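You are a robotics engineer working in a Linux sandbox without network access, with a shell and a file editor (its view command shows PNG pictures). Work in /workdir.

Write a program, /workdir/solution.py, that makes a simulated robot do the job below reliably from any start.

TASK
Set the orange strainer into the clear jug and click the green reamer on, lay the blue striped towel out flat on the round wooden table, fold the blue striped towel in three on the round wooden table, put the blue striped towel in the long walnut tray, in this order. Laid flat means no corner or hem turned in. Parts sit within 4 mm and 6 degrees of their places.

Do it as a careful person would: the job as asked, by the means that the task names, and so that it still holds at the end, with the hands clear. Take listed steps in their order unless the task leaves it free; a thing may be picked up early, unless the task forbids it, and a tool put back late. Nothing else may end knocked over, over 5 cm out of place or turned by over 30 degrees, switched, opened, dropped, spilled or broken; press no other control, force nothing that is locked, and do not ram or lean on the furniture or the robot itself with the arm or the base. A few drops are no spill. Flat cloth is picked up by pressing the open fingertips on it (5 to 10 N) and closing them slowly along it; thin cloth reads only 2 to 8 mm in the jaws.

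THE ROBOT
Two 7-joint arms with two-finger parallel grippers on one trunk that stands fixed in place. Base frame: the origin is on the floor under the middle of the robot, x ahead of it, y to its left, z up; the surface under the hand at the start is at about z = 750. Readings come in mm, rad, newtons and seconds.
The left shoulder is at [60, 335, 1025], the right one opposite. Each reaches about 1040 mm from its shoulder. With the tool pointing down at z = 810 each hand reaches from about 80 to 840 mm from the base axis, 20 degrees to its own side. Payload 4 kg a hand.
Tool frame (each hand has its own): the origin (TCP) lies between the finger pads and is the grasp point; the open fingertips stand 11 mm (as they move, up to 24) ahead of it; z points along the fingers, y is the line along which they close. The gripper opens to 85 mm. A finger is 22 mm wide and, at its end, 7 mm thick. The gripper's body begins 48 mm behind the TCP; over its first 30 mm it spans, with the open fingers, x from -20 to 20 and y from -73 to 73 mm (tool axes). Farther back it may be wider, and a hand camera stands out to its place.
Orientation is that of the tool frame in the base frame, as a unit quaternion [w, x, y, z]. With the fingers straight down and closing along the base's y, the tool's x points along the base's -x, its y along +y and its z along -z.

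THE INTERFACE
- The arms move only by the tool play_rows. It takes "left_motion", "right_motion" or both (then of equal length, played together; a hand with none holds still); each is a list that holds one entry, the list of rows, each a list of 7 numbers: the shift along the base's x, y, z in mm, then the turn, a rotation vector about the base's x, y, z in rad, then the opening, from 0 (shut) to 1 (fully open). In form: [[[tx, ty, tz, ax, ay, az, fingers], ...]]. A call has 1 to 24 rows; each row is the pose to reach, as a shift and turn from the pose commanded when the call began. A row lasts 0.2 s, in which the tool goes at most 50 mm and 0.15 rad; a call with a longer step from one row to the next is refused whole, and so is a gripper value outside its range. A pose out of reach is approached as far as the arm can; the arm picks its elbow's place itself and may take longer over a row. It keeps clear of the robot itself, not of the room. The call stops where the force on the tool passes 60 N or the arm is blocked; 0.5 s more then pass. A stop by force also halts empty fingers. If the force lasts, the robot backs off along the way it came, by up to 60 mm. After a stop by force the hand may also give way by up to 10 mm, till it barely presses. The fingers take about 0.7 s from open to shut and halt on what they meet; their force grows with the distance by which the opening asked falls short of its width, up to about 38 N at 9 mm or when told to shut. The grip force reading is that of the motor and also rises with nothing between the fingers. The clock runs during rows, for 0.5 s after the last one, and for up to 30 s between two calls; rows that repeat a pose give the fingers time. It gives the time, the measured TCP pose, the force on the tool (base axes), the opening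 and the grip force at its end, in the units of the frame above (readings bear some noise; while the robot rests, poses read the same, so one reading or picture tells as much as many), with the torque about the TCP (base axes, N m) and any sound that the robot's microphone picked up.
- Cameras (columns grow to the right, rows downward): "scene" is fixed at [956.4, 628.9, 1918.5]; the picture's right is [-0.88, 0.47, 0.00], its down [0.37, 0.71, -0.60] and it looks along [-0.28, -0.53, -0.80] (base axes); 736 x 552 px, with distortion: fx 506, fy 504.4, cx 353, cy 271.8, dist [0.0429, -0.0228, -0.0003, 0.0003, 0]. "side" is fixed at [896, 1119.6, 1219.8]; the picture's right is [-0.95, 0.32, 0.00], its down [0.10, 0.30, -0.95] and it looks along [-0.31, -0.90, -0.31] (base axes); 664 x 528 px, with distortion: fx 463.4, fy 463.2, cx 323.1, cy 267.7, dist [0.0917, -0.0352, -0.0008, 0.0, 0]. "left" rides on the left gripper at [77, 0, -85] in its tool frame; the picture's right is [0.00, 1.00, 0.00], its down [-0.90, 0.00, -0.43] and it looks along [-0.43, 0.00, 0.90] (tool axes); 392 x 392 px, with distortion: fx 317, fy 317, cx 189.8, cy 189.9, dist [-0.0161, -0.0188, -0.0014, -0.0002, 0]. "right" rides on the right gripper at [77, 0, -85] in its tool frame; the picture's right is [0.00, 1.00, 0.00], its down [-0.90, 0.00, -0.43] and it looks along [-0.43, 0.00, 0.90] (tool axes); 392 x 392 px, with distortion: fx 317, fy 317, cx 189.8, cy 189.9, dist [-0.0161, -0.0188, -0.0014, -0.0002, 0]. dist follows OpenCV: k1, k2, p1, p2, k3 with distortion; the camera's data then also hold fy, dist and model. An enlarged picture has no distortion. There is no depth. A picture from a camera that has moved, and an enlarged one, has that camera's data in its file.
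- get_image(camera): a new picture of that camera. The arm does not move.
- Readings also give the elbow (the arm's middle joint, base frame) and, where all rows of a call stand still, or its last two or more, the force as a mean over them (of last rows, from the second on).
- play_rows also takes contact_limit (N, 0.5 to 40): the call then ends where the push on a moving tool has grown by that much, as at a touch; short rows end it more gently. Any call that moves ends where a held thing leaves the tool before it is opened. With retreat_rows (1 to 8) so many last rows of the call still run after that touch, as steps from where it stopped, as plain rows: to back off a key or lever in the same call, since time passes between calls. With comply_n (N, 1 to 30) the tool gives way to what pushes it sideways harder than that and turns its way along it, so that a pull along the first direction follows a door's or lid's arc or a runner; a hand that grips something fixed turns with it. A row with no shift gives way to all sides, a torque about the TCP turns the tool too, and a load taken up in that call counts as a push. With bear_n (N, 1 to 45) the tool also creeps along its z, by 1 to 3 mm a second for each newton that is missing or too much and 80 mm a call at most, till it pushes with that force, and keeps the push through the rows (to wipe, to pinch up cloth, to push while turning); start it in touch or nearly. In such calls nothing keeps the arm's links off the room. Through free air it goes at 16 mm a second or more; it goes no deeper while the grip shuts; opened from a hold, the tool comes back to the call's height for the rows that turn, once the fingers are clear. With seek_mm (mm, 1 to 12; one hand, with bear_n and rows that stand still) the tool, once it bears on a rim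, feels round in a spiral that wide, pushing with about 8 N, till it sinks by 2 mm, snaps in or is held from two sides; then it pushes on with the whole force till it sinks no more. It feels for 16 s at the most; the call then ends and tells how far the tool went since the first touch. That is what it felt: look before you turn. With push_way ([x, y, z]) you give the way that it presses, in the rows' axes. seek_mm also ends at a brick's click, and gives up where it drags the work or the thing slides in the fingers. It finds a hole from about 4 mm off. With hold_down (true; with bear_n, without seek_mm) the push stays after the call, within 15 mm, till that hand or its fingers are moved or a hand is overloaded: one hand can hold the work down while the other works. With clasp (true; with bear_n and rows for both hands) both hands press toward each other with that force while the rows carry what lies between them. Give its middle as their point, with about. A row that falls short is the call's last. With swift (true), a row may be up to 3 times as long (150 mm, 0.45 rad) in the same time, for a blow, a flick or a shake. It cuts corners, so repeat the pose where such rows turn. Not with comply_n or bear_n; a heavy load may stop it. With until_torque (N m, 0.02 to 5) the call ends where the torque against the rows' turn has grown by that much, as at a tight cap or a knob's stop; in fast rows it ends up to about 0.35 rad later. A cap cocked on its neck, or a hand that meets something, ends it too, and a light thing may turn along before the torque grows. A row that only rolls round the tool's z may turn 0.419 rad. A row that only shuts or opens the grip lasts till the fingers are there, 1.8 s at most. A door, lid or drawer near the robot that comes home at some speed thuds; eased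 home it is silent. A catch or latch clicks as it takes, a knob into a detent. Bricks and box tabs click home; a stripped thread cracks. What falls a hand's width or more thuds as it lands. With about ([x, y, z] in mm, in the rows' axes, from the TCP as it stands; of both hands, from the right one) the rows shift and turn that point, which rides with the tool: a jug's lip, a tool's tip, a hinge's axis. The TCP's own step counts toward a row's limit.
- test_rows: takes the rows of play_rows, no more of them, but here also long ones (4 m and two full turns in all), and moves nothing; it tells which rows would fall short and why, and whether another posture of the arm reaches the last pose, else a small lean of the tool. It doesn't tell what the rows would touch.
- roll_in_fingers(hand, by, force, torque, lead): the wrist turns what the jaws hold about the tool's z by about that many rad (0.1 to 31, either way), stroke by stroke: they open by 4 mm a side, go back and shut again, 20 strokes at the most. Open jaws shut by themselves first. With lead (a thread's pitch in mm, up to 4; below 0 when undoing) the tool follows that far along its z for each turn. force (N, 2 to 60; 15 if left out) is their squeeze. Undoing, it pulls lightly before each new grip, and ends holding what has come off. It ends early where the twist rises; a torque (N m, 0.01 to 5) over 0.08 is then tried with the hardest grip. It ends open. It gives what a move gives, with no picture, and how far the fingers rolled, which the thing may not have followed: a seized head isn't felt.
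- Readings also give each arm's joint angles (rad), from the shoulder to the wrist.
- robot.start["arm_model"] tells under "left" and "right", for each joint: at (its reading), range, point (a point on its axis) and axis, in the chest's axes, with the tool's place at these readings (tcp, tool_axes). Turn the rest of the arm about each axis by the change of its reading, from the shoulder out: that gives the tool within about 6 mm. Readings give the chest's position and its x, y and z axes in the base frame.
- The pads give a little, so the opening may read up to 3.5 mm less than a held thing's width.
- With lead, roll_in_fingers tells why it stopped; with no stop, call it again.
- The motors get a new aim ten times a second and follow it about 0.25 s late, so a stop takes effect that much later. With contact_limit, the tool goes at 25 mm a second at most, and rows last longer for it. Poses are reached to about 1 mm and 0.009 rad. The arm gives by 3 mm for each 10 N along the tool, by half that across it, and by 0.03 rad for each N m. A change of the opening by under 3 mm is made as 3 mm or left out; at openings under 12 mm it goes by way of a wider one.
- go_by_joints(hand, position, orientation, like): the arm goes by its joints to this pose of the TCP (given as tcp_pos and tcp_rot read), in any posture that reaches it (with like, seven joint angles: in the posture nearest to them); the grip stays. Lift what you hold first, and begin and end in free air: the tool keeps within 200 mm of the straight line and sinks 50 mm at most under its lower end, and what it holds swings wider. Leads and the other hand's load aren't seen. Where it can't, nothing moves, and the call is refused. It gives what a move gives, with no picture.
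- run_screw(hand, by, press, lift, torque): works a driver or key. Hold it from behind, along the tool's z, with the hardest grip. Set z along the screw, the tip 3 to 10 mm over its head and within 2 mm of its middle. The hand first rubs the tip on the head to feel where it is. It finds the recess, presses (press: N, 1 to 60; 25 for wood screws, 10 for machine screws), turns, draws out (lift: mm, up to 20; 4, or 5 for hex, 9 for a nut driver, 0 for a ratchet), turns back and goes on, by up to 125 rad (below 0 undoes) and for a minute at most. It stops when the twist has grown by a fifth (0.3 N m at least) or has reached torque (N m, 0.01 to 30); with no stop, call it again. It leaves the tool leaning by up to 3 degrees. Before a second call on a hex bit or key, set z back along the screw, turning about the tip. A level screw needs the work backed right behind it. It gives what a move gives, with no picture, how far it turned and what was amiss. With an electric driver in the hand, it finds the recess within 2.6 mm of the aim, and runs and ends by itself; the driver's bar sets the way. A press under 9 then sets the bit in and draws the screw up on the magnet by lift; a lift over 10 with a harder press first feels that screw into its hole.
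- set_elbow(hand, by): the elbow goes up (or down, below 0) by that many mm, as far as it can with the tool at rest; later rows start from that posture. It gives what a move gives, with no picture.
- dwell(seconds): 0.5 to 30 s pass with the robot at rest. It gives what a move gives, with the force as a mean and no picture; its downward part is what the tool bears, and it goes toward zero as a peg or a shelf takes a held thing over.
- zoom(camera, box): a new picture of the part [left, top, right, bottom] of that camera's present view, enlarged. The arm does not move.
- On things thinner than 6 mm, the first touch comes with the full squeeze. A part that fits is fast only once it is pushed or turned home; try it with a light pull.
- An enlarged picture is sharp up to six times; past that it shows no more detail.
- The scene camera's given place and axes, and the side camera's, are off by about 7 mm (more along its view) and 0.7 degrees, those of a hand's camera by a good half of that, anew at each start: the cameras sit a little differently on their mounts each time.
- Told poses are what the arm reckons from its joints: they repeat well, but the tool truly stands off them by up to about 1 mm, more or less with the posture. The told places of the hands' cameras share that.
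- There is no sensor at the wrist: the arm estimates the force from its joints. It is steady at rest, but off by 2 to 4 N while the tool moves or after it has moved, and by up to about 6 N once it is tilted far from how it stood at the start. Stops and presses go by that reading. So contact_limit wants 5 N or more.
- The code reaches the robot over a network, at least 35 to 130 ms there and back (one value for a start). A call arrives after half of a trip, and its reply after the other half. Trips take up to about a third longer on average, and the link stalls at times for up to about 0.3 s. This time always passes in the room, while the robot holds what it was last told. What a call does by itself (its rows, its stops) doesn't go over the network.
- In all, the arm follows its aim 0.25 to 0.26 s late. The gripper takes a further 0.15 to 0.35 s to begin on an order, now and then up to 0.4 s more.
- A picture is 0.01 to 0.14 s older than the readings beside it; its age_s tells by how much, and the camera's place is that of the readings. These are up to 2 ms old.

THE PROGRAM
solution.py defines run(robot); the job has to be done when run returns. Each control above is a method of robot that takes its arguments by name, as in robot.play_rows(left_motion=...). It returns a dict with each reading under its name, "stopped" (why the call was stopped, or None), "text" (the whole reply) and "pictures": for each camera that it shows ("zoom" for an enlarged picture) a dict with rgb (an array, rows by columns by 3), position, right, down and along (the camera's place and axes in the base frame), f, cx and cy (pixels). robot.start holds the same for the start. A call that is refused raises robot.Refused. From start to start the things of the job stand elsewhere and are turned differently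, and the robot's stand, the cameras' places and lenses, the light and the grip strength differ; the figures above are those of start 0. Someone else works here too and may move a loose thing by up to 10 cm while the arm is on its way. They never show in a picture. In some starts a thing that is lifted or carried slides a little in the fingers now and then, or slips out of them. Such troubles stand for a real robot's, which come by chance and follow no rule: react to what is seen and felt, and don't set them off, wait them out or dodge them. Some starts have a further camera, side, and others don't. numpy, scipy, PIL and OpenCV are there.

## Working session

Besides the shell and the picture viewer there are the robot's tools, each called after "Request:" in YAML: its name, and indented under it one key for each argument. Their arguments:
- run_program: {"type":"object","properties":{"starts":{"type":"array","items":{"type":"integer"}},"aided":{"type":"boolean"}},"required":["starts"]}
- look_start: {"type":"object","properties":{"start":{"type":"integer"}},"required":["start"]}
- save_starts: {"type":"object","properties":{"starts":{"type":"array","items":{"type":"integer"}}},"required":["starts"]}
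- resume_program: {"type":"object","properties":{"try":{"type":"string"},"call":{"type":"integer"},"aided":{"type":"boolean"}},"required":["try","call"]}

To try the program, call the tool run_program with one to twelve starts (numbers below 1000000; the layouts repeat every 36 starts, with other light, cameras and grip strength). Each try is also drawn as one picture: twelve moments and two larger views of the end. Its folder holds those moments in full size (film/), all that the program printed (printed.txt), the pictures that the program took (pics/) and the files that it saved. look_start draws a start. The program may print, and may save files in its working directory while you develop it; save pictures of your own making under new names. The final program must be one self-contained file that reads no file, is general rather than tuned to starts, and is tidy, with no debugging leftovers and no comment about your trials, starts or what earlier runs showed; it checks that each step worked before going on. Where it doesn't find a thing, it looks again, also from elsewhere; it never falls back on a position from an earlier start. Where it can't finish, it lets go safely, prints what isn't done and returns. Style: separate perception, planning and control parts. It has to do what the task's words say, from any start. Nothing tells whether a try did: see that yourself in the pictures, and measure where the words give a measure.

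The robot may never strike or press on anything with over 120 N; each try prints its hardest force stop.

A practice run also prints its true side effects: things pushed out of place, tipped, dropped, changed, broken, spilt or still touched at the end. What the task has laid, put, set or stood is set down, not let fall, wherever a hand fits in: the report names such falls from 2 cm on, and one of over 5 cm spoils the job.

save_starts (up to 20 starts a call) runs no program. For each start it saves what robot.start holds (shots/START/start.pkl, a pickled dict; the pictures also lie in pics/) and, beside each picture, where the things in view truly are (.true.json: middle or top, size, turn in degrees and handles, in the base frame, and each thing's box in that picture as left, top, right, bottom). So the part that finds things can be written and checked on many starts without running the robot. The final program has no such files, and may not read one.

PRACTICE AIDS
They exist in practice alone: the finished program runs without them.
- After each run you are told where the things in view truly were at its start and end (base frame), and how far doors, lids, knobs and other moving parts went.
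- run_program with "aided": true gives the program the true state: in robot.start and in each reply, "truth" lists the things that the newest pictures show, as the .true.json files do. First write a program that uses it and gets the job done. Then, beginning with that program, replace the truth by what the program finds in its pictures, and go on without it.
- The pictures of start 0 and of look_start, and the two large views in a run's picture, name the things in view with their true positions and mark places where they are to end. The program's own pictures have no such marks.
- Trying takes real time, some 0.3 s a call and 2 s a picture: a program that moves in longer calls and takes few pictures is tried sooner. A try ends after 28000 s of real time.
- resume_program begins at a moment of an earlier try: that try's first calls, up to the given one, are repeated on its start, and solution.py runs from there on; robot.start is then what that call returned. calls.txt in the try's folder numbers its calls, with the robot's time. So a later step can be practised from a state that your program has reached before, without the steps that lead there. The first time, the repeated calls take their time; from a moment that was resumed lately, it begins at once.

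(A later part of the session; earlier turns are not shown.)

```bash
cd /workdir && cat src/20_camera.py src/21_things.py
```

```text
# ======================================================================================
# Perception
# ======================================================================================

@dataclass
class View:
    """A picture of a hand camera with that camera's place and lens."""
    rgb: np.ndarray
    position: np.ndarray
    axes: np.ndarray
    focal: np.ndarray
    middle: np.ndarray
    distortion: np.ndarray
    opening: float

    @staticmethod
    def from_picture(picture, opening):
        axes = np.array([picture["right"], picture["down"], picture["along"]], float)
        return View(np.asarray(picture["rgb"]), np.array(picture["position"], float), axes,
                    vec(picture["f"], picture.get("fy", picture["f"])), vec(picture["cx"], picture["cy"]),
                    np.array(picture.get("dist", np.zeros(5)), float), opening)

    def remounted(self, error):
        """The same view with the camera shifted (mm) and turned (degrees) in its own axes."""
        turn = Rotation.from_rotvec(np.radians(error[3:])).as_matrix()
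        return replace(self, position=self.position + error[:3] @ self.axes, axes=turn.T @ self.axes)

    def to_pixels(self, local):
        depth = np.maximum(local[..., 2], 1.0)
        x, y = np.clip(local[..., 0] / depth, -1.2, 1.2), np.clip(local[..., 1] / depth, -1.2, 1.2)
        k1, k2, p1, p2, k3 = self.distortion
        r2 = x * x + y * y
        gain = 1 + r2 * (k1 + r2 * (k2 + r2 * k3))
        bent = np.stack([x * gain + 2 * p1 * x * y + p2 * (r2 + 2 * x * x),
                         y * gain + p1 * (r2 + 2 * y * y) + 2 * p2 * x * y], axis=-1)
        return bent * self.focal + self.middle

    def project(self, points):
        return self.to_pixels((points - self.position) @ self.axes.T)

    def shows(self, points):
        columns, rows = self.project(points).T
        return map_coordinates(self.free_pixels(), [rows, columns], order=0).all()

    def free_pixels(self):
        """Mask of the pixels that the hand's own fingers leave free."""
        free = np.full(self.rgb.shape[:2], 255, np.uint8)
        right = vec(0, 1, 0)
        axes = np.array([right, np.cross(CAMERA_AXIS, right), CAMERA_AXIS])
        half, tip = self.opening / 2, fingertip_reach(self.opening)
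        sections = ((tip + 3, 14, -3, 10), (tip - 38, 14, -3, 16), (-48, 22, -3, 34))
        for side in (-1, 1):
            points = np.array([(x, side * (half + y), z) for z, width, inner, outer in sections
                               for x in (-width, width) for y in (inner, outer)])
            pixels = self.to_pixels((points - CAMERA_PLACE) @ axes.T)
            cv2.fillConvexPoly(free, cv2.convexHull(pixels.astype(np.int32)), 0)
        return free


def fingertip_reach(opening):
    """How far the fingertips stand ahead of the TCP at an opening."""
    return np.interp(opening, [0, 20, 40, 60, 75, 85], [24.3, 23.8, 22.0, 18.6, 14.7, 11.0])


@dataclass
class Grid:
    """A square raster on a level plane; its rows run along x and its columns along y."""
    centre: np.ndarray
    half: float
    cell: float
    z: float

    def place(self, index):
        return np.asarray(index, float) * self.cell + self.centre[:2] - self.half

    def index(self, place):
        return (np.asarray(place)[..., :2] - self.centre[:2] + self.half) / self.cell

    def places(self):
        count = int(2 * self.half / self.cell) + 1
        return self.place(np.moveaxis(np.indices((count, count)), 0, -1))

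    def sample(self, raster, places):
        return map_coordinates(raster, np.moveaxis(self.index(places), -1, 0), order=1, mode="nearest")

    def draw(self, view):
        """The view as seen from straight above, and the mask of the cells that it shows."""
        places = self.places()
        pixels = view.project(np.dstack([places, np.full(places.shape[:2], self.z)])).astype(np.float32)
        image = cv2.remap(view.rgb, pixels, None, cv2.INTER_CUBIC, borderMode=cv2.BORDER_REPLICATE)
        shown = cv2.remap(view.free_pixels(), pixels, None, cv2.INTER_LINEAR) == 255
        return image.astype(np.float32), shown


def blur(raster, sigma):
    return cv2.GaussianBlur(raster.astype(np.float32), (0, 0), sigma)


def distance_to(mask):
    return cv2.distanceTransform((~mask).astype(np.uint8), cv2.DIST_L2, 5)


def largest_patch(mask):
    count, labels, stats, _ = cv2.connectedComponentsWithStats(mask.astype(np.uint8))
    return labels == 1 + np.argmax(stats[1:, cv2.CC_STAT_AREA]) if count > 1 else mask


def gradient(channel):
    """Complex gradient of a raster: the real part along x, the imaginary part along y."""
    along_x, along_y = np.gradient(channel, axis=(0, 1))
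    return along_x + 1j * along_y


# ---------------------------------------------------------------- the rigid things

def log_colours(image):
    return np.moveaxis(np.log(image.clip(0) + 20), -1, 0)


def redness(image):
    red, _, blue = np.moveaxis(image.clip(0), -1, 0)
    return (red - blue) / (red + blue + 20)


def green_share(image, cell):
    """For each cell, from 0 to 1, whether it is lime green or the yellowish highlight beside such green."""
    red, green, blue = np.moveaxis(blur(image.clip(0), 0.5 / cell), -1, 0)
    lime = np.clip((green - blue) / (green + 20) / 0.1 - 1.4, 0, 1) * (green > 0.93 * red)
    return lime * (distance_to((lime == 1) & (green > 1.08 * red)) * cell < 15)


def edge_field(channels, shown, sigma, faint):
    """Edges as complex numbers: their angle is twice the normal's, their size is a half at the slope `faint`."""
    field = np.mean([gradient(blur(channel, sigma)) ** 2 for channel in channels], axis=0)
    slope = np.sqrt(np.abs(field)) + 1e-9
    return field / (slope * (slope + faint)) * (distance_to(~shown) > 2 * sigma)


def match_outline(field, cell, points, normals):
    """For each cell, how well an outline round it lies on edges (1 at best)."""
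    reach = int(np.abs(points).max() / cell) + 2
    cells, template = reach - points / cell, np.zeros((2 * reach + 1,) * 2, complex)
    weights = np.exp(-2j * np.radians(normals)) / len(points)
    for corner in ((0, 0), (0, 1), (1, 0), (1, 1)):
        nearby = np.floor(cells).astype(int) + corner
        np.add.at(template, tuple(nearby.T), weights * np.prod(1 - np.abs(cells - nearby), axis=1))
    return fftconvolve(field, template, mode="same").real


def peak(grid, scores):
    """Place and value of the highest score."""
    index = np.unravel_index(np.argmax(scores), scores.shape)
    around = np.array(index) + np.mgrid[-1:1.01:0.1, -1:1.01:0.1].reshape(2, -1).T
    return grid.place(around[np.argmax(map_coordinates(scores, around.T, mode="nearest"))]), scores[index]


def circle(radius):
    normals = np.arange(0, 360, min(2.0, 60 / radius))
    return radius * direction(normals), normals


def rectangle_sides(size, angle):
    points, normals = [], []
    for quarter in range(4):
        normal, depth, width = angle + 90 * quarter, size[quarter % 2] / 2, size[1 - quarter % 2] / 2
        along = np.arange(15 - width, width - 15, 1.5)[:, None]
        points.append(depth * direction(normal) + along * direction(normal + 90))
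        normals.append(np.full(len(along), normal))
    return np.vstack(points), np.concatenate(normals)


def merged_edges(grid, views):
    """The mean edge field of several views."""
    drawn = [grid.draw(view) for view in views]
    total = sum(edge_field(log_colours(image), shown, 1.0, 0.015 * grid.cell) for image, shown in drawn)
    return total / np.maximum(sum(shown for _, shown in drawn), 1)


def find_table(views, around):
    """The middle of the round table, of whose edge the views must show a good part."""
    grid = Grid(around, 1000.0, 4.0, TABLE_Z)
    place, score = peak(grid, match_outline(merged_edges(grid, views), grid.cell, *circle(TABLE_RADIUS)))
    if score < 0.15:
        raise StepFailed("the table is not in view")
    return place


def find_tray(views, around, reach, size, height, wall):
    """A tray of known size within `reach` of a place."""
    grid = Grid(around, reach + size[0] / 2, 3.0, TABLE_Z + height)
    field, rim = merged_edges(grid, views), np.array(size) - wall
    period = 90 if size[0] == size[1] else 180

    def best_of(angles):
        found = [(*peak(grid, match_outline(field, grid.cell, *rectangle_sides(rim, a))), a) for a in angles]
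        return max(found, key=lambda one: one[1])

    rough = best_of(np.arange(0, period, 4.0))[2]
    place, score, angle = best_of(rough + np.arange(-3, 3.1, 0.75))
    if score < 0.25:
        raise StepFailed("a tray is not in view")
    return Block(place, size, wrap(angle, period), grid.z, wall=wall)


@dataclass(frozen=True)
class Part:
    """An upright round part of the press: its radius at heights over its foot, the last at its top."""
    name: str
    profile: tuple
    match: object
    least_score: float

    @property
    def radius(self):
        return max(radius for radius, _ in self.profile)

    @property
    def height(self):
        return self.profile[-1][1]

    def surface_points(self, foot):
        return foot + np.array([[(*radius * direction(angle), height) for angle in range(0, 360, 6)]
                                for radius, height in self.profile]).reshape(-1, 3)

    def find(self, view, around, reach):
        """Where the part stands, if its foot is at the height of `around`, and how well it matches there."""
        for cell, half in ((1.0, reach), (0.5, 6.0)):
            grid = Grid(around, half + 40, cell, around[2])
            place, score = peak(grid, self.match(view, grid))
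            around = at_height(place, around[2])
        return around, score if view.shows(self.surface_points(around)) else 0.0


def match_jug(view, grid):
    """Scores for the clear jug's foot in each cell, from the two edges of its rim and that of its bottom."""
    scores = 0
    for height, radii in ((60.0, (30.0, 27.5)), (3.0, (27.5,))):
        image, shown = replace(grid, z=grid.z + height).draw(view)
        coloured = (blur(redness(image), 1 / grid.cell) > 0.5) | (green_share(image, grid.cell) > 0.5)
        clear = shown & (distance_to(coloured) * grid.cell > 2)
        field = edge_field([log_colours(image).mean(axis=0)], clear, 0.7 / grid.cell, 0.012 * grid.cell)
        scores = scores + sum(match_outline(field, grid.cell, *circle(radius)) for radius in radii) / 3
    return scores


def match_strainer(view, grid):
    """Scores for the strainer's foot, from the rings where orange ends or begins: rim, grey sieve and hub."""
    scores = 0
    for radius, height, outward_rise, weight in STRAINER_RINGS:
        image, shown = replace(grid, z=grid.z + height).draw(view)
        slope = gradient(blur(redness(image), 0.7 / grid.cell)) * shown
        points, normals = circle(radius)
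        field = slope / (np.abs(slope) + 0.05 * grid.cell)
        scores = scores + weight * outward_rise * match_outline(field, grid.cell, points, normals / 2)
    return scores


def match_reamer(view, grid):
    """Scores for the reamer's foot: green all over its silhouette, and none round it."""
    level, eye = replace(grid, z=grid.z + REAMER_WAIST), view.position
    image, shown = level.draw(view)
    rays = REAMER.surface_points(grid.centre) - eye
    points = (eye + rays * (level.z - eye[2]) / rays[:, 2:] - grid.centre)[:, :2] / grid.cell
    reach = int(np.abs(points).max() + 8 / grid.cell)
    body = np.zeros((2 * reach + 1,) * 2, np.uint8)
    cv2.fillConvexPoly(body, cv2.convexHull(np.round(16 * (reach - points[:, ::-1])).astype(np.int32)), 1, shift=4)
    inner, away = blur(body, 1.0 / grid.cell), distance_to(body > 0) * grid.cell
    ring = (away > 1.5) & (away < 6)
    return fftconvolve(green_share(image, grid.cell) * shown, inner / inner.sum() - ring / ring.sum(), mode="same")


JUG = Part("jug", ((30.0, 0.0), (30.0, 60.0)), match_jug, 0.33)
STRAINER = Part("strainer", ((27.0, 0.0), (31.5, 11.0), (31.5, 26.0)), match_strainer, 0.35)
REAMER = Part("reamer", ((15.5, 0.0), (16.8, 12.0), (16.0, 24.0), (12.5, 34.0), (7.0, 41.0), (2.0, 44.0)),
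              match_reamer, 0.7)
STRAINER_RINGS = ((31.5, 26.0, -1, 0.4), (22.5, 12.0, 1, 0.4), (9.0, 12.0, -1, 0.2))
REAMER_WAIST = 15.0
SEEN_AT = {JUG: 45.0, STRAINER: 19.0, REAMER: REAMER_WAIST}  # mean height over its foot of what shows a part
SINK = {STRAINER: 10.0, REAMER: 14.0}  # how far a part's foot goes below the top of what it sits on


def fit_mount(views, sightings):
    """The camera's error of mounting (see View.remounted) that makes all sightings of each thing agree.

    `sightings` holds for each thing the points at which views show it, by the number of the view.
    Each view may also be off by a small shift of its own, as the arm is. Returns the error and the worst misfit.
    """
    def misfits(unknown):
        error, shifts = unknown[:6], unknown[6:].reshape(-1, 2)
        rows = [error / vec(3, 3, 7, 0.35, 0.35, 0.35) * 0.25, shifts.ravel() / 0.7 * 0.25]
        for seen in sightings:
            places = []
            for number, point in seen.items():
                view, moved = views[number], views[number].remounted(error)
                ray = view.axes @ (point - view.position) @ moved.axes
                places.append((moved.position + ray * (point[2] - moved.position[2]) / ray[2])[:2] + shifts[number])
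            rows.append((places - np.mean(places, axis=0)).ravel())
        return np.concatenate(rows)

    fit = least_squares(misfits, np.zeros(6 + 2 * len(views)))
    return fit.x[:6], np.abs(fit.fun[len(fit.x):]).max()
```

```bash
cd /workdir && cat src/30_planning.py src/40_control.py
```

```text
# ======================================================================================
# Planning
# ======================================================================================
# A pose is [x, y, z, yaw, lean x, lean y, opening]: the place of the shut fingertips, the heading
# of the camera's side of the upright hand, and the way and angle by which the fingers lean.

PLACE, HEIGHT, YAW, LEAN, OPENING = slice(0, 3), 2, 3, slice(4, 6), 6
UPPER_ARM, FOREARM = 421.0, 314.4
LONGEST_REACH, SHORTEST_REACH, MOST_WRIST_BEND, MOST_WRIST_ROLL = 722.0, 280.0, 108.0, 135.0
OUT_OF_BOUNDS = 1000.0
LEANS = np.array([(x, y) for x in range(-40, 85, 5) for y in range(-80, 85, 5) if np.hypot(x, y) <= 80], float)


def make_pose(place, yaw, lean=(0.0, 0.0), opening=FULL_OPENING):
    return np.array([*place, yaw, *lean, opening], float)


def altered(pose, shift=(0.0, 0.0, 0.0), **fields):
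    """A copy of a pose, shifted and with the named fields (place, height, yaw, opening) set."""
    pose = pose.copy()
    for name, value in fields.items():
        pose[dict(place=PLACE, height=HEIGHT, yaw=YAW, opening=OPENING)[name]] = value
    pose[:len(shift)] += shift
    return pose


def tool_axes(poses):
    """Rotation matrices of poses; their columns are the tool's x, y and z."""
    yaw, zero = poses[..., YAW], np.zeros(poses.shape[:-1])
    lean = Rotation.from_rotvec(np.radians(np.stack([poses[..., 5], -poses[..., 4], zero], axis=-1)))
    turn = Rotation.from_rotvec(np.radians(np.stack([zero, zero, yaw], axis=-1)))
    return (lean * turn).as_matrix() * vec(1, -1, -1)


def tool_centre(poses):
    return poses[..., PLACE] - FINGERTIP * tool_axes(poses)[..., 2]


def pose_from_reading(position, quaternion, opening, near_yaw):
    axes = Rotation.from_quat(np.roll(quaternion, -1)).as_matrix()
    lean = unit(axes[:2, 2]) * np.degrees(np.arccos(np.clip(-axes[2, 2], -1, 1)))
    pose = make_pose(position + FINGERTIP * axes[:, 2], 0.0, lean, opening)
    side = tool_axes(pose).T @ axes[:, 0]
    return altered(pose, yaw=near_yaw + wrap(-angle_of(side) - near_yaw))


def lowest_fingertip(pose):
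    """Height of the lowest point of the fingertips."""
    x, y, z = tool_axes(pose)[2]
    opening = pose[OPENING]
    return pose[HEIGHT] + (fingertip_reach(opening) - FINGERTIP) * z - 11 * abs(x) - (opening / 2 + 5) * abs(y)


def fingertips_at(pose, z):
    """The pose raised or lowered so that its lowest fingertip is at a height."""
    return altered(pose, (0, 0, z - lowest_fingertip(pose)))


def hand_spheres(opening):
    """Spheres (x, y, z, radius, in the tool frame) that fill the hand and wrist, fingertips first."""
    half, tip = opening / 2, fingertip_reach(opening)
    fingers = [(x, side * (half + y), z, radius)
               for y, z, width, radius in ((4, tip - 6, 6, 6), (5, tip - 19, 5, 7), (7, tip - 34, 4, 10),
                                           (15, tip - 50, 5, 14))
               for x in (-width, width) for side in (-1, 1)]
    palm = [(0, y * (36 + 0.2 * opening), z, 21) for y in (-1, -0.5, 0, 0.5, 1) for z in (-58, -80)]
    wrist = [(0, 0, -115, 41)] + [(0, 0, z, 47) for z in range(-150, -320, -32)]
    camera = [(80, y, -95, 24) for y in (-12, 12)] + [(50, 0, -115, 22)]
    return np.array(fingers + palm + wrist + camera, float)


def arm_joints(shoulder, poses):
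    """Places of the raised elbow and of the wrist for poses."""
    wrist = poses[:, PLACE] - (FINGERTIP + WRIST) * tool_axes(poses)[..., 2] - shoulder
    span = norm(wrist)[:, None]
    outward = wrist / span
    upward = UP - outward * outward[:, 2:]
    upward /= np.maximum(norm(upward), 1e-6)[:, None]
    run = (span ** 2 + UPPER_ARM ** 2 - FOREARM ** 2) / (2 * span)
    return shoulder + outward * run + upward * np.sqrt(np.maximum(UPPER_ARM ** 2 - run ** 2, 0)), shoulder + wrist


def penalty(margin, wanted):
    return (np.maximum(wanted - margin, 0) / wanted) ** 2 * 4 + OUT_OF_BOUNDS * (margin < 0)


class Planner:
    """Chooses hand poses and paths that the arms can reach and that keep clear of the things."""

    def __init__(self, shoulders):
        self.shoulders = shoulders
        self.obstacles = {}

    def surface(self, place):
        """Height of the table, or of the tray's floor, at a place."""
        return TABLE_Z + sum(block.wall for block in self.obstacles.values() if block.gap_in_plan(place) < 0)

    def bearing(self, hand, place):
        return float(angle_of(place[:2] - self.shoulders[hand][:2]))

    def reach_margin(self, hand, poses):
        elbow, wrist = arm_joints(self.shoulders[hand], poses)
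        forearm, arm = (wrist - elbow) / FOREARM, wrist - self.shoulders[hand]
        bend = np.degrees(np.arccos(np.clip(np.sum(forearm * tool_axes(poses)[..., 2], axis=1), -1, 1)))
        roll = np.abs(poses[:, YAW] - angle_of(arm))
        return np.min([LONGEST_REACH - norm(arm), norm(arm) - SHORTEST_REACH, 4 * (MOST_WRIST_BEND - bend),
                       4 * (MOST_WRIST_ROLL - roll), arm[:, 0] - 60, norm(arm[:, :2]) - 120], axis=0)

    def wrist_drop(self, hand, poses):
        """How far the hand is bent the way that the elbow bends; if it were straight, the wrist might flip over."""
        elbow, wrist = arm_joints(self.shoulders[hand], poses)
        hinge = np.cross(elbow - self.shoulders[hand], wrist - elbow)
        inward = np.cross(hinge, wrist - elbow)
        sine = np.sum(inward * tool_axes(poses)[..., 2], axis=1) / np.maximum(norm(inward), 1e-6)
        return np.degrees(np.arcsin(np.clip(sine, -1, 1)))

    def reaches(self, hand, place):
        poses, _ = self.leaning(make_pose(place, self.bearing(hand, place), opening=0), 0.0)
        return self.reach_margin(hand, poses).max() > 15

    def clearances(self, poses):
        """For the table and for each thing, the gaps between it and the hand in poses of one opening."""
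        spheres = hand_spheres(poses[0, OPENING])
        centres = tool_centre(poses)[:, None] + np.einsum("nij,mj->nmi", tool_axes(poses), spheres[:, :3])
        gaps = [centres[:, 12:, 2] - TABLE_Z - spheres[12:, 3]]
        gaps += [block.gap(centres) - spheres[:, 3] for block in self.obstacles.values()]
        return np.array([gap.min(axis=1) for gap in gaps])

    def arm_spheres(self, hand, poses):
        """Centres, for each pose, and radii of spheres that roughly fill a whole arm."""
        elbow, wrist = arm_joints(self.shoulders[hand], poses)
        hand_parts = np.array([(0, 0, 0, 30), (0, -35, -65, 38), (0, 35, -65, 38), (75, 0, -95, 32), (0, 0, -130, 46),
                               (0, 0, -190, 48), (0, 0, -250, 48)], float)
        centres = [tool_centre(poses)[:, None] + np.einsum("nij,mj->nmi", tool_axes(poses), hand_parts[:, :3])]
        for start, end in ((wrist, elbow), (elbow, self.shoulders[hand])):
            centres.append(start[:, None] + np.linspace(0, 0.8, 5)[:, None] * (end - start)[:, None])
        return np.concatenate(centres, axis=1), np.concatenate([hand_parts[:, 3], np.full(10, 55.0)])

    def arm_gap(self, hand, poses, other_pose):
        centres, radii = self.arm_spheres(hand, poses)
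        others = self.arm_spheres(OTHER[hand], other_pose[None])[0][0]
        apart = cdist(centres.reshape(-1, 3), others).reshape(len(poses), len(radii), len(radii))
        return (apart - radii - radii[:, None]).min(axis=(1, 2))

    def costs(self, hand, poses, other_pose=None):
        """Cost of poses of one opening: small if they are upright, well in reach and well clear."""
        costs = ((norm(poses[:, LEAN]) / 45) ** 2 + penalty(self.reach_margin(hand, poses), 15)
                 + penalty(self.clearances(poses), 20).sum(axis=0)
                 + (np.maximum(20 - self.wrist_drop(hand, poses), 0) / 8) ** 2)
        return costs if other_pose is None else costs + penalty(self.arm_gap(hand, poses, other_pose) - 10, 50)

    def best(self, hand, choices, other_pose=None):
        """The cheapest of the choices (poses and their own costs), and its cost."""
        poses, own_costs = choices
        costs = self.costs(hand, poses, other_pose) + own_costs
        if costs.min() >= OUT_OF_BOUNDS:
            raise NoWay(f"the {hand} hand finds no way to {np.round(poses[0, PLACE])}")
        return poses[np.argmin(costs)], costs.min()

    def best_pair(self, choices):
        """Poses for both hands that keep clear of each other."""
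        pairs = []
        for first in HANDS:
            pose, cost = self.best(first, choices[first])
            with suppress(StepFailed):
                second, more = self.best(OTHER[first], choices[OTHER[first]], pose)
                pairs.append((cost + more, {first: pose, OTHER[first]: second}))
        if not pairs:
            raise NoWay("the arms would be in each other's way")
        return min(pairs, key=lambda pair: pair[0])[1]

    def level_poses(self, hand, place, opening, most_tilt):
        """Poses at a place with both fingertips at one height: every heading, tilted forward or back."""
        bearing = self.bearing(hand, place)
        return np.array([make_pose(place, yaw, direction(yaw) * tilt, opening)
                         for yaw in bearing + np.arange(-130, 131, 5)
                         for tilt in np.arange(-30, most_tilt + 1, 2)])

    def presses(self, hand, place, opening, heading_cost=np.zeros_like):
        """Choices of pose with the open fingertips on the table at a place, and with no rim between them."""
        poses = self.level_poses(hand, at_height(place, self.surface(place) + CLOTH_THICKNESS), opening, 58)
        closing = sum(penalty(self.clearances(poses * vec(1, 1, 1, 1, 1, 1, share))[1:].min(axis=0) - 3, 5)
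                      for share in (0.0, 0.33, 0.67))
        poses[:, PLACE] += (FINGERTIP - fingertip_reach(opening)) * tool_axes(poses)[..., 2]
        poses[:, HEIGHT] += 11 * np.sin(np.radians(norm(poses[:, LEAN])))
        return poses, closing + heading_cost(poses[:, YAW]) + ((poses[:, YAW] - self.bearing(hand, place)) / 200) ** 2

    def strokes(self, hand, place, stroke, opening, heading_cost):
        """Choices of pose that press on the table at a place and stay in reach and clear all along a stroke."""
        poses, costs = self.presses(hand, place, opening, heading_cost)
        for share in (0.0, 0.5, 1.0):
            moved = poses + np.append(share * stroke, np.zeros(5))
            costs = costs + penalty(self.clearances(moved)[1:].min(axis=0) - 6, 6)
        return poses, costs + self.costs(hand, moved)

    def leaning(self, pose, lean):
        """Choices of lean for a pose, best near the given one."""
        poses = np.tile(pose, (len(LEANS), 1))
        poses[:, LEAN] = LEANS
        return poses, (norm(LEANS - lean) / 10) ** 2

    def looks(self, target, distance, heading, slant, opening):
        """Choices of pose whose camera looks at a target, best with that heading and slant from the vertical.

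        A hand that is not open may hold something, and looks past it with the upper half of its picture.
        """
        camera_tilt = np.degrees(np.arcsin(-CAMERA_AXIS[0])) - 14 * (opening < FULL_OPENING)
        sight = vec(-np.sin(np.radians(camera_tilt)), 0, np.cos(np.radians(camera_tilt)))
        turns, slants = (grid.ravel() for grid in np.meshgrid(np.arange(-60, 61, 10), np.arange(-20, 46, 2)))
        poses = np.array([make_pose(target, heading + turn, direction(heading + turn) * (camera_tilt + tilt), opening)
                          for turn, tilt in zip(turns, slants)])
        poses[:, PLACE] -= tool_axes(poses) @ (distance * sight + CAMERA_PLACE - FINGERTIP * UP)
        return poses, (turns / 12) ** 2 + ((slants - slant) / 4) ** 2

    def lean_along(self, hand, path, keep_end, other_path):
        """The path with its leans chosen anew; the first pose keeps its own, and so may the last."""
        change = np.sum((LEANS[:, None] - LEANS[None]) ** 2, axis=-1) / 60
        total, origins = np.sum((LEANS - path[0, LEAN]) ** 2, axis=-1) * 10, []
        for pose, other_pose in zip(path[1:], other_path[1:]):
            poses, _ = self.leaning(pose, 0.0)
            ways = total[None] + change
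            origins.append(ways.argmin(axis=1))
            total = ways.min(axis=1) + self.costs(hand, poses, other_pose)
        if keep_end:
            total = total + np.sum((LEANS - path[-1, LEAN]) ** 2, axis=-1) * 10
        chosen = [int(total.argmin())]
        for origin in origins[::-1]:
            chosen.append(origin[chosen[-1]])
        leaned = path.copy()
        leaned[1:, LEAN] = gaussian_filter1d(LEANS[chosen[::-1]], 0.7, axis=0, mode="nearest")[1:]
        if keep_end:
            leaned[-1] = path[-1]
        return leaned

    def paths(self, starts, waypoints, step, keep_end):
        """Paths of equal length for the hands, straight from waypoint to waypoint."""
        straight = subdivide({hand: np.array([starts[hand], *way]) for hand, way in waypoints.items()}, step, 6.0)
        paths = {}
        for hand in sorted(straight):
            other = OTHER[hand]
            other_path = paths.get(other, [None if other in straight else starts[other]] * len(straight[hand]))
            paths[hand] = self.lean_along(hand, straight[hand], keep_end, other_path)
        return paths


def subdivide(paths, step, turn):
    """Paths of equal length, with poses put between so that no step is over `step` mm and `turn` degrees."""
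    counts = 1
    for path in paths.values():
        change = np.diff(path, axis=0)
        angle = np.hypot(np.abs(change[:, YAW]) + 0.3 * norm(change[:, LEAN]), norm(change[:, LEAN]))
        counts = np.maximum(counts, np.ceil(np.maximum(norm(change[:, PLACE]) / step, angle / turn) - 1e-6))
    marks = np.concatenate([[0], np.cumsum(counts)])
    return {hand: np.stack([np.interp(np.arange(marks[-1] + 1), marks, column) for column in path.T], axis=-1)
            for hand, path in paths.items()}


def near_axis(angle, tolerance):
    """Cost of headings by how far they are from an axis, either way along it."""
    def cost(yaw):
        miss = np.abs(wrap(yaw - angle, 180))
        return (miss / tolerance) ** 2 + OUT_OF_BOUNDS * (miss > 40)

    return cost


@dataclass
class Lane:
    """The free strip of table for the flat towel, from the middle of its near hem outward."""
    origin: np.ndarray
    angle: float

    @property
    def axis(self):
        return direction(self.angle)

    def at(self, along, left=0.0, height=0.0):
        return at_height(self.origin + along * self.axis + left * left_of(self.axis), TABLE_Z + height)

    def local(self, place):
        return vec(self.axis, left_of(self.axis)) @ (place[:2] - self.origin)


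def choose_lane(table_centre, obstacles):
    """The lane that is nearest to the robot and clear of the table's edge and of all things."""
    along, left = np.meshgrid(np.linspace(0, TOWEL_LENGTH, 16), np.linspace(-0.5, 0.5, 11) * TOWEL_WIDTH)
    best, best_cost = None, np.inf
    for angle in np.arange(-20, 21, 2):
        axis = direction(angle)
        towel = along.reshape(-1, 1) * axis + left.reshape(-1, 1) * left_of(axis)
        origins = table_centre + np.mgrid[-470:-330:5, -200:201:5].reshape(2, -1).T
        places = origins[:, None] + towel
        edge = TABLE_RADIUS - norm(places - table_centre).max(axis=1)
        cost = origins[:, 0] / 20 + (angle / 8) ** 2 + penalty(edge - 25, 20)
        for block in obstacles:
            cost += penalty(block.gap_in_plan(places).min(axis=1), 40)
        if cost.min() < best_cost:
            best, best_cost = Lane(origins[cost.argmin()], float(angle)), cost.min()
    return best


# ======================================================================================
# Control
# ======================================================================================

FAST, CARRY, SLOW = 45.0, 32.0, 12.0  # mm in a row
ROW_TURN, ROWS_IN_CALL = 8.0, 24
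GIVE = 0.7  # mm by which the commanded pose must pass a surface for each newton
CLOTH_READING = 0.5
USUAL_POSTURE = [0.0, 0.5, 0.0, 1.6, 0.0, 1.0, 0.0]


class Arms:
    """Moves the hands, keeps their commanded poses and reads their senses."""

    def __init__(self, robot):
        self.robot, self.reading = robot, robot.start
        self.mount_error = {hand: np.zeros(6) for hand in HANDS}
        self.heard_click = False
        self.shoulders, self.pose = {}, {}
        chest, chest_axes = np.array(robot.start["chest position"]), np.array(robot.start["chest axes"])
        for hand in HANDS:
            model = robot.start["arm_model"][hand]
            self.shoulders[hand] = chest + np.array(model["point"][1]) @ chest_axes
            bearing = angle_of(np.array(self.reading[hand + "_tcp_pos"]) - self.shoulders[hand])
            roll = np.degrees(self.reading[hand + "_joint angles"][6]) * np.sign(model["axis"][6][2])
            self.pose[hand] = self.measured(hand, min(self.width(hand), FULL_OPENING), bearing + roll)

    def measured(self, hand, opening, near_yaw):
        return pose_from_reading(np.array(self.reading[hand + "_tcp_pos"]), self.reading[hand + "_tcp_rot"],
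                                 opening, near_yaw)

    def width(self, hand):
        return self.reading[hand + "_gripper_width"]

    def force(self, hand):
        return np.array(self.reading[hand + "_contact_force"])

    def _ask(self, control, **arguments):
        try:
            return getattr(self.robot, control)(**arguments)
        except self.robot.Refused as refusal:
            raise StepFailed(f"{control} was refused: {refusal}") from refusal

    def view(self, hand):
        picture = self._ask("get_image", camera=hand)["pictures"][hand]
        return View.from_picture(picture, self.width(hand)).remounted(self.mount_error[hand])

    def _rows(self, hand, poses):
        start = self.pose[hand]
        turns = Rotation.from_matrix(tool_axes(poses) @ tool_axes(start).T).as_rotvec()
        fingers = np.clip(poses[:, OPENING:] / FULL_OPENING, 0, 1)
        return [np.hstack([tool_centre(poses) - tool_centre(start), turns, fingers]).tolist()]

    def _play(self, paths, options):
        motions = {hand + "_motion": self._rows(hand, poses) for hand, poses in paths.items()}
        self.reading = self._ask("play_rows", **motions, **options)
        for sound in re.findall(r"\b(snap|pop)\b", self.reading["text"].partition("heard")[2]):
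            self.heard_click = sound == "snap"
        return self.reading["stopped"] or ""

    def _call(self, paths, options):
        """Plays up to one call's rows; tells whether they ended at a touch."""
        stopped = self._play(paths, options)
        fell_short, miss = "out of reach" in self.reading["text"], 0.0
        for hand, poses in paths.items():
            goal = poses[-1]
            actual = self.measured(hand, goal[OPENING], goal[YAW])
            miss = max(miss, norm(actual[:OPENING] - goal[:OPENING]))
            self.pose[hand] = actual if stopped or fell_short else goal.copy()
        if "left the tool" in stopped:
            raise Slipped("what was held has slipped")
        if stopped and "contact_limit" in options:
            return True
        if stopped or miss > (6 if fell_short else 20):
            raise StepFailed(stopped or "an arm fell short of its path")
        return False

    def follow(self, paths, step=FAST, rest=0, **options):
        """Follows paths that begin at the present poses; tells whether a touch ended them."""
        paths = {hand: np.vstack([path[1:]] + [path[-1:]] * rest)
                 for hand, path in subdivide(paths, step, ROW_TURN).items()}
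        count = len(next(iter(paths.values())))
        for rows in np.array_split(np.arange(count), -(-count // ROWS_IN_CALL)):
            if self._call({hand: path[rows] for hand, path in paths.items()}, options):
                return True
        return False

    def move(self, goals, step=FAST, **options):
        """Goes straight to a pose, or through a list of poses, with each of the given hands."""
        return self.follow({hand: np.vstack([self.pose[hand], goal]) for hand, goal in goals.items()},
                           step, **options)

    def shift(self, hands, shift, step=FAST, **options):
        return self.move({hand: altered(self.pose[hand], shift) for hand in hands}, step, **options)

    def set_opening(self, hands, opening):
        self.move({hand: altered(self.pose[hand], opening=opening) for hand in hands})

    def adopt_reading(self, hand):
        """Takes the measured pose of a hand in free air for its commanded one."""
        self.pose[hand] = self.measured(hand, self.pose[hand][OPENING], self.pose[hand][YAW])

    def press_down(self, goals, newtons):
        """Lowers the hands to goals on a surface and trims their heights till each presses that hard."""
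        free = {hand: self.force(hand)[2] for hand in goals}
        self.move({hand: altered(goal, (0, 0, -GIVE * newtons)) for hand, goal in goals.items()},
                  step=4, contact_limit=newtons + 4)
        for _ in range(3):
            missing = {hand: newtons - (self.force(hand)[2] - free[hand]) for hand in goals}
            trims = {hand: altered(self.pose[hand], (0, 0, -0.8 * GIVE * lack))
                     for hand, lack in missing.items() if not -5 < lack < 2.5}
            if not trims:
                return
            self.move(trims)

    def lower_to_touch(self, hand, goal, newtons):
        """Lowers a hand toward a goal till it sinks no more; returns the height that it got to."""
        height = np.inf
        while self.move({hand: goal}, step=2, contact_limit=newtons) and self.pose[hand][HEIGHT] < height - 1:
            height = self.pose[hand][HEIGHT]
        return self.measured(hand, 0, 0)[HEIGHT]

    def bear(self, hand, newtons, **seeking):
        """Pushes straight down that hard and eases off again; returns the height that the hand got to."""
        stopped = self._play({hand: np.tile(self.pose[hand], (12, 1))},
                             dict(bear_n=newtons, push_way=[0, 0, -1], **seeking))
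        self.adopt_reading(hand)
        if "left the tool" in stopped:
            raise Slipped("what was held has slipped")
        reached = self.pose[hand]
        if not stopped:
            self.pose[hand] = altered(reached, (0, 0, -GIVE * self.force(hand)[2]))
            self.move({hand: reached}, SLOW)
        return reached[HEIGHT]

    def raise_elbow(self, hand):
        """Brings an elbow that has drifted aside back over its arm, where the planner counts on it.

        An upper arm that would come to stand upright is left alone, for there the shoulder may swing right round.
        """
        planned = arm_joints(self.shoulders[hand], self.pose[hand][None])[0][0]
        ahead = (planned - self.shoulders[hand])[:2] @ unit(self.pose[hand][:2] - self.shoulders[hand][:2])
        sag = planned[2] - self.reading[hand + "_elbow"][2]
        if sag > 30 and ahead > 0.3 * UPPER_ARM:
            self.reading = self._ask("set_elbow", hand=hand, by=float(sag))

    def is_twisted(self, hand):
        """Whether the shoulder or the wrist has swung round to a posture in which the arm meets its joints' ends."""
        joints = np.degrees(self.reading[hand + "_joint angles"])
        return abs(joints[0]) > 110 or abs(joints[4]) > 90

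    def go_in_usual_posture(self, hand, pose):
        turn = np.roll(Rotation.from_matrix(tool_axes(pose)).as_quat(), 1)
        self.reading = self._ask("go_by_joints", hand=hand, position=tool_centre(pose).tolist(),
                                 orientation=turn.tolist(), like=USUAL_POSTURE)
        self.pose[hand] = self.measured(hand, self.pose[hand][OPENING], pose[YAW])

    def holds(self, hand):
        return self.pose[hand][OPENING] == 0 and self.width(hand) > CLOTH_READING
```

```bash
cd /workdir && cat src/50_base.py; cat tools/build.sh dev/full.py dev/hooks.py tools/off.py tools/crops.py
```

```text
# ======================================================================================
# The task
# ======================================================================================

TRAVEL_HEIGHT = 170.0
MOST_FAILURES_IN_A_ROW = 7
SURVEY_TARGETS = [(600, 60), (600, -240), (600, -540), (800, -560), (800, -200), (800, 160),
                  (480, 300), (480, -50), (480, -400)]


def report(failure):
    print(f"A step failed: {failure}.")


def repeat_till_done(next_step, recover, most):
    """Calls `next_step` till it tells that all is done, and `recover` after each failure; tells whether it did."""
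    failures_in_a_row = 0
    for _ in range(most):
        try:
            if next_step():
                return True
            failures_in_a_row = 0
        except StepFailed as failure:
            report(failure)
            for _ in range(3):
                with suppress(StepFailed):
                    recover()
                    break
            failures_in_a_row += 1
            if failures_in_a_row == MOST_FAILURES_IN_A_ROW:
                break
    return False


class Workplace:
    """The robot with what it knows of the table and the things on it."""

    def __init__(self, robot):
        self.arms = Arms(robot)
        self.planner = Planner(self.arms.shoulders)
        self.table_centre = None

    def carry(self, waypoints, step=CARRY, keep_end=False):
        """Takes the hands through waypoints, leaning them as reach and clearance demand."""
        for hand in waypoints:
            self.arms.raise_elbow(hand)
        self.arms.follow(self.planner.paths(self.arms.pose, waypoints, step, keep_end), step)

    def carry_unturned(self, shifts, step):
        """Takes both hands through the same shifts; they keep their leans if reach and clearance allow it."""
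        waypoints = {hand: [altered(pose, shift) for shift in shifts] for hand, pose in self.arms.pose.items()}
        paths = subdivide({hand: np.array([self.arms.pose[hand], *waypoints[hand]]) for hand in HANDS}, step, ROW_TURN)
        if all(self.planner.costs(hand, paths[hand][1:]).max() < OUT_OF_BOUNDS for hand in HANDS):
            self.arms.follow(paths, step)
        else:
            self.carry(waypoints, step)

    def travel(self, goals, height=TRAVEL_HEIGHT, step=FAST):
        """Takes the hands up, over all things and down to their goals; an empty arm that gets twisted begins anew."""
        empty, safe = [hand for hand in goals if not self.arms.holds(hand)], TABLE_Z + height
        for last_try in (False, True):
            for hand in filter(self.arms.is_twisted, empty):
                self.untwist(hand)
            try:
                self.carry({hand: [altered(end, height=max(end[HEIGHT], safe)) for end in (self.arms.pose[hand], goal)]
                            + [goal] for hand, goal in goals.items()}, step, keep_end=True)
            except StepFailed:
                if last_try or not any(map(self.arms.is_twisted, empty)):
                    raise
            if not any(map(self.arms.is_twisted, empty)):
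                return

    def rest_pose(self, hand):
        return make_pose(self.arms.shoulders[hand] + vec(430, 110 * SIDE[hand], -25), 0.0)

    def untwist(self, hand):
        """Lifts an empty hand clear and takes it to its rest by the joints."""
        rise = TABLE_Z + 250 - self.arms.pose[hand][HEIGHT]
        if rise > 0:
            with suppress(StepFailed):
                self.arms.shift([hand], rise * UP)
        self.arms.go_in_usual_posture(hand, self.rest_pose(hand))

    def withdraw(self, hand):
        self.travel({hand: self.rest_pose(hand)})

    def choose(self, hand, choices):
        return self.planner.best(hand, choices, self.arms.pose[OTHER[hand]])[0]

    def look(self, hand, target, distance, heading, slant=0.0):
        """A view of a target; the other hand makes room unless it holds something."""
        other, goals = OTHER[hand], {}
        if not self.arms.holds(other) and norm(self.arms.pose[other] - self.rest_pose(other)) > 10:
            goals[other] = self.rest_pose(other)
        holding = self.arms.holds(hand)
        choices = self.planner.looks(target, distance, heading, slant, 0.0 if holding else FULL_OPENING)
        goals[hand] = self.planner.best(hand, choices, goals.get(other, self.arms.pose[other]))[0]
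        self.travel(goals, *((0.0, CARRY) if holding else ()))
        return self.arms.view(hand)

    def survey(self):
        """Finds the table and its two trays, from ever more places till all are found."""
        for hand in HANDS:
            with suppress(StepFailed):
                self.untwist(hand)
        views = []
        for ahead, left in SURVEY_TARGETS:
            target = vec(ahead, left, TABLE_Z)
            try:
                views.append(self.look("right", target, 620, 0.7 * self.planner.bearing("right", target)))
                if len(views) >= 3:
                    self.table_centre = find_table(views, vec(700, 0))
                    for name, tray in TRAYS.items():
                        self.planner.obstacles[name] = find_tray(views, self.table_centre, 450, **tray)
                    return
            except StepFailed as failure:
                report(failure)
        raise StepFailed("the table with its two trays was not found")

    def relocate_tray(self, name):
        """Looks where a tray is by now."""
        for distance, slant in ((480, 0), (620, 12), (620, 24)):
            known = at_height(self.planner.obstacles[name].centre, TABLE_Z)
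            view = self.look("right", known, distance, self.planner.bearing("right", known), slant)
            with suppress(StepFailed):
                self.planner.obstacles[name] = find_tray([view], known, 150, **TRAYS[name])
                return self.planner.obstacles[name]
        raise StepFailed(f"the {name} was not found")


#!/bin/bash
cd /workdir
if [ -z "$1" ]; then cat src/*.py | sed -e :a -e '/^\n*$/{$d;N;ba' -e '}' > solution.py; else cat src/*.py dev/hooks.py dev/claim.py dev/$1.py > solution.py; fi
python3 -m py_compile solution.py && wc -l solution.py; date +%T
_run=run; _ns=TowelWork.next_step
def _next(self):
    if _st['clock']>800: self.observe(); log('STOP'); return True
    return _ns(self)
TowelWork.next_step=_next
def run(robot):
    _run(Spy(robot)); log('END',_st['clock'])

# ---------------- dev hooks
import traceback,time as _time,builtins,json as _json
np.set_printoptions(precision=1,suppress=True,linewidth=220)
_log=open('log.txt','w')
def log(*a):
    _log.write(' '.join(map(str,a))+'\n'); _log.flush()
_st=dict(n=0,truth={},clock=0,pics=0,shape=0,depth=0)
class Spy:
    def __init__(s,robot):
        s._r=robot; s.start=robot.start; s.start.setdefault('arm_model',{'left': {'point': [[60.0, 330.0, -128.4], [60.1, 335.4, 0.0], [117.9, 340.2, 202.4], [172.1, 333.2, 405.6], [342.5, 217.8, 371.9], [430.7, 161.8, 354.3], [430.6, 161.7, 186.8]], 'axis': [[0.0, 0.0, -1.0], [0.0273, 0.9996, 0.0], [0.2735, -0.0075, 0.9619], [0.51, 0.849, -0.1384], [0.8332, -0.5275, -0.166], [0.535, 0.8449, 0.0002], [-0.0002, 0.0004, -1.0]]}, 'right': {'point': [[60.0, -330.0, -128.4], [59.5, -335.4, 0.0], [124.8, -347.9, 199.7], [187.0, -349.1, 400.8], [349.1, -218.5, 387.8], [433.3, -154.6, 380.5], [432.9, -154.4, 213.0]], 'axis': [[0.0, 0.0, 1.0], [0.0936, 0.9956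, 0.0], [-0.3133, 0.0295, -0.9492], [-0.5777, 0.7874, 0.2151], [-0.7953, -0.6023, 0.0688], [-0.6037, 0.7972, 0.0008], [0.0014, 0.0, 1.0]]}}); s.Refused=robot.Refused; s._t(robot.start)
    def _t(s,r):
        for t in r.get('truth',[]): _st['truth'][t['name']]=t
        _st['clock']=r.get('clock',_st['clock'])
    def __getattr__(s,name):
        f=getattr(s._r,name)
        def g(**kw):
            r=f(**kw); _st['n']+=1; s._t(r)
            if name=='play_rows':
                hs=[h for h in HANDS if h+'_motion' in kw]
                extra=[l for l in r['text'].split('\n') if l and not l.startswith(('clock','left_','right_','chest','left joints','right joints'))]
                log('    %3d %6.1f n%d'%(_st['n'],r['clock'],len(kw[hs[0]+'_motion'][0])),*['| %s %s F%s w%.1f g%.0f s%.0f J%.0f,%.0f'%(h[0],np.array(r[h+'_tcp_pos']),np.array(r[h+'_contact_force']),r[h+'_gripper_width'],r[h+'_gripper_force'],swivel(r,h),*np.degrees(r[h+'_joint angles'][:2])) for h in hs],*[(e.split(';')[0] if 'as was asked' in e else e).replace('the force on the tool changed by as much as was asked','CONTACT')[:260] for e in extra])
                if extra and 'CONTACT' not in str(extra) and 'as was asked' not in str(extra): log('      J',*[np.degrees(r[h+'_joint angles']).round() for h in HANDS],*[np.array(r[h+'_elbow']) for h in HANDS])
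            elif name=='set_elbow': log('    %3d %6.1f elbow %s %.0f -> s%.0f'%(_st['n'],r['clock'],kw['hand'],kw['by'],swivel(r,kw['hand'])),r['stopped'] or '')
            return r
        return g
def swivel(r,h):
    S=vec(60,335*SIDE[h],1025); z=Rotation.from_quat(np.roll(r[h+'_tcp_rot'],-1)).as_matrix()[:,2]
    u=unit(np.array(r[h+'_tcp_pos'])-WRIST*z-S); up=unit(UP-u*u[2]); e=np.array(r[h+'_elbow'])-S
    return np.degrees(np.arctan2(e@np.cross(up,u),e@up))
def towel_truth():
    t=_st['truth'].get('blue striped towel')
    if not t: return ''
    c=np.array(t['own_corners']); return 'T%s S%s top%d open%.2f'%(c.astype(int).tolist(),','.join('%d'%v for v in norm((c-np.roll(c,-1,axis=0))[:,:2])),t['top_z'],t['lies_open'])
def four_sides(S):
    c=ideal_corners(S)
    if c is None: return np.zeros(4),np.inf
    sides=np.roll(c,-1,axis=0)-c; b=(c+np.linspace(0,1,60)[:,None,None]*sides).reshape(-1,2)
    return norm(sides)[[0,2,1,3]],cdist(b,S.outline).min(axis=1).max()
def trace(cls,*names):
    for name in names:
        def mk(f,name):
            def g(self,*a,**k):
                log('>> %s call %d t%.0f'%(name,_st['n'],_st['clock']))
                try: r=f(self,*a,**k)
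                except Exception as e:
                    log('!! %s: %r'%(name,e)); raise
                if isinstance(r,(bool,np.bool_)): log('== %s -> %s'%(name,r))
                return r
            return g
        if hasattr(cls,name): setattr(cls,name,mk(getattr(cls,name),name))
_init=TowelShape.__init__; _hs=TowelShape.has_seam
def _shape_init(S,views,*a):
    _init(S,views,*a); _st['shape']+=1
    im,seen=S.grid.draw(views[0]); im2,seen2=S.grid.draw(views[-1]); im[~seen]=im2[~seen]; seen=seen|seen2
    im=(np.clip(im,0,255)*(0.5+0.5*seen[...,None])).astype(np.uint8)
    px=lambda p:tuple(int(round(v)) for v in np.clip(S.grid.index(p),0,900)[::-1])
    for p,c in zip(S.outline,S.cut): cv2.circle(im,px(p),1,(255,0,255) if c else (255,255,0),-1)
    for c in S.corners: cv2.circle(im,px(c.place),8,(0,255,0) if c.hemmed else (255,0,0),2)
    for h in S.hems(): cv2.line(im,px(h.left),px(h.right),(0,255,255),2)
    for p in (_st['truth'].get('blue striped towel') or {}).get('own_corners',[]): cv2.circle(im,px(np.array(p)),4,(255,0,255),-1)
    r=S.rectangle(); im=np.ascontiguousarray(im[110:-110,170:-170][::-1,::-1])
    q,g=four_sides(S); txt='A%.3f %.0fx%.0f q%.0fx%.0f/%.0f/%.0f h%s'%(S.area/135000,*r.size,min(q[:2]),min(q[2:]),g,(sorted([c.turning for c in S.corners])[::-1]+[0]*4)[3],[int(h.length) for h in S.hems()])
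    cv2.putText(im,'#%d '%(_st['shape'])+txt.split(' h')[0],(5,55),0,0.85,(255,255,0),2)
    cv2.imwrite('shape%02d.jpg'%_st['shape'],im[...,::-1])
    txt+=' d%.3f'%S.disorder()+('S' if is_folded(S) and _hs(S) else '')
    log('## shape',_st['shape'],txt,'cut',int(S.cut.sum()),[(c.place.astype(int).tolist(),c.hem_side,int(c.hemmed)) for c in S.corners][:6],towel_truth())
TowelShape.__init__=_shape_init
trace(TowelWork,'loosen','take_hem','draw_out','find_other_end','lay_doubled','lay_outward','lay_inward','spread','pull_straight','stroke_corner_out','put_down_what_is_held','pinch','fold','stow','let_go')
def truth_place(robot,cal=True):
    T=_st['truth']; w=Workplace(robot); C=np.array(T['round wooden table']['top'])[:2]; w.table_centre=C
    w.planner.obstacles={'walnut tray':Block(C+[-112,-275],(370.,220.),0,775,wall=5),'press tray':Block(C+[-177,280],(180.,180.),0,762,wall=4),
        'jug':Block.cylinder(C+[-217,240],32,830),'reamer':Block.cylinder(C+[-217,240],15,860)}
    if robot.start['clock']<1 and cal:
        keep=dict(w.planner.obstacles); PressWork(w).calibrate(); w.planner.obstacles=keep
    return w
trace(PressWork,'calibrate','take','set_on_base','press_reamer_down','put_back','release','locate','right_up')
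_np=PressWork.note_parts
def _note_parts(self,view,*a):
    seen=_np(self,view,*a); T=_st['truth']; N={JUG:'press jug',STRAINER:'press strainer',REAMER:'reamer'}
    log('   parts',*['%s %s%s'%(p.name[0],self.feet[p],(' e%s'%(self.feet[p]+UP*p.height/2-T[N[p]]['centre']) if N[p] in T else '')) for p in seen],'|',_st.pop('scores',''))
    return seen
PressWork.note_parts=_note_parts
_pf=Part.find
def _find(self,*a):
    r=_pf(self,*a); _st['scores']=_st.get('scores','')+' %s%.2f'%(self.name[0],r[1]); return r
Part.find=_find
_fm=fit_mount
def fit_mount(v,s):
    r=_fm(v,s); log('   mount',r[0],'%.2f'%r[1],[len(x) for x in s],_st.pop('scores','')); return r
def report(f): log('FAILED',f); print('Trying anew:',f)
# offline: rebuild shapes from saved pictures.  usage: from off import *
import sys,glob,json,re,os
src=''.join(open(f).read() for f in sorted(glob.glob('/workdir/src/*.py')))
exec(src)
np.set_printoptions(precision=1,suppress=True,linewidth=200)
from PIL import Image
def load_view(png,opening=85.):
    j=json.load(open(png[:-4]+'.json')); j['rgb']=np.array(Image.open(png).convert('RGB')); return View.from_picture(j,opening)
def right_pairs(d,hand='right'):
    fs=[f for f in sorted(glob.glob(d+'/pics/*_%s.png'%hand)) if not f.endswith('000_%s.png'%hand)]
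    out=[]; i=0
    while i<len(fs)-1:
        a,b=(int(os.path.basename(f)[:3]) for f in fs[i:i+2])
        if b-a<=3: out.append(fs[i:i+2]); i+=2
        else: i+=1
    return out
FAR=Block(vec(0,2000),(10,10),0,0)
def shape_of(pair):
    vs=[load_view(f) for f in pair]; v=vs[0]; t=v.position+v.axes[2]*(TABLE_Z-v.position[2])/v.axes[2][2]
    return TowelShape(vs,t,752,FAR),vs
def draw(S,views,label=''):
    im,seen=S.grid.draw(views[0]); im2,seen2=S.grid.draw(views[-1]); im[~seen]=im2[~seen]; seen=seen|seen2
    im=(np.clip(im,0,255)*(0.5+0.5*seen[...,None])).astype(np.uint8)
    px=lambda p:tuple(int(round(v)) for v in np.clip(S.grid.index(p),0,900)[::-1])
    for p,c in zip(S.outline,S.cut): cv2.circle(im,px(p),1,(255,0,255) if c else (255,255,0),-1)
    for c in S.corners: cv2.circle(im,px(c.place),8,(0,255,0) if c.hemmed else (255,0,0),2)
    for h in S.hems(): cv2.line(im,px(h.left),px(h.right),(0,255,255),3)
    im=np.ascontiguousarray(im[110:-110,200:-200][::-1,::-1]); cv2.putText(im,label+' '+str([int(h.length) for h in S.hems()]),(5,30),0,0.85,(255,255,0),2)
    return im[...,::-1]
def sheet(ims,cols,scale,out='/workdir/view/m.png'):
    ims=[cv2.resize(i,None,fx=scale,fy=scale,interpolation=cv2.INTER_AREA) for i in ims]
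    while len(ims)%cols: ims.append(np.zeros_like(ims[0]))
    cv2.imwrite(out,np.vstack([np.hstack(ims[i:i+cols]) for i in range(0,len(ims),cols)]))
def table_of(d):
    return None
# crops.py cols height run_dir:shapeNo ... : whole towel crops -> view/e.jpg
import sys,glob,cv2,numpy as np
cols,H=int(sys.argv[1]),int(sys.argv[2]); ims=[]
for d in sys.argv[3:]:
    d,_,k=d.partition(':'); d='/workdir/runs/'+d.replace('_','_start'); fs=sorted(glob.glob(d+'/shape*.jpg'))
    if not fs: continue
    for k in (k or '0').split(','):
        k=int(k); f=fs[k-1]; im=cv2.imread(f)
        y=((im[...,2]>200)&(im[...,1]>200)&(im[...,0]<110)); y[:70]=0; p=np.argwhere(y)
        lo,hi=(p.min(0),p.max(0)) if len(p) else (np.zeros(2,int),np.array(im.shape[:2])); c=(lo+hi)//2+400; r=int(max(hi-lo)/2+22)
        t=cv2.resize(np.pad(im,((400,400),(400,400),(0,0)))[c[0]-r:c[0]+r,c[1]-r:c[1]+r],(H,H),interpolation=cv2.INTER_AREA)
        cv2.putText(t,d.split('/')[-1].replace('start','')+' #'+f[-6:-4],(3,14),0,0.5,(0,255,255),1); ims.append(t)
while len(ims)%cols: ims.append(np.zeros_like(ims[0]))
cv2.imwrite('/workdir/view/e.jpg',np.vstack([np.hstack(ims[i:i+cols]) for i in range(0,len(ims),cols)]))
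```

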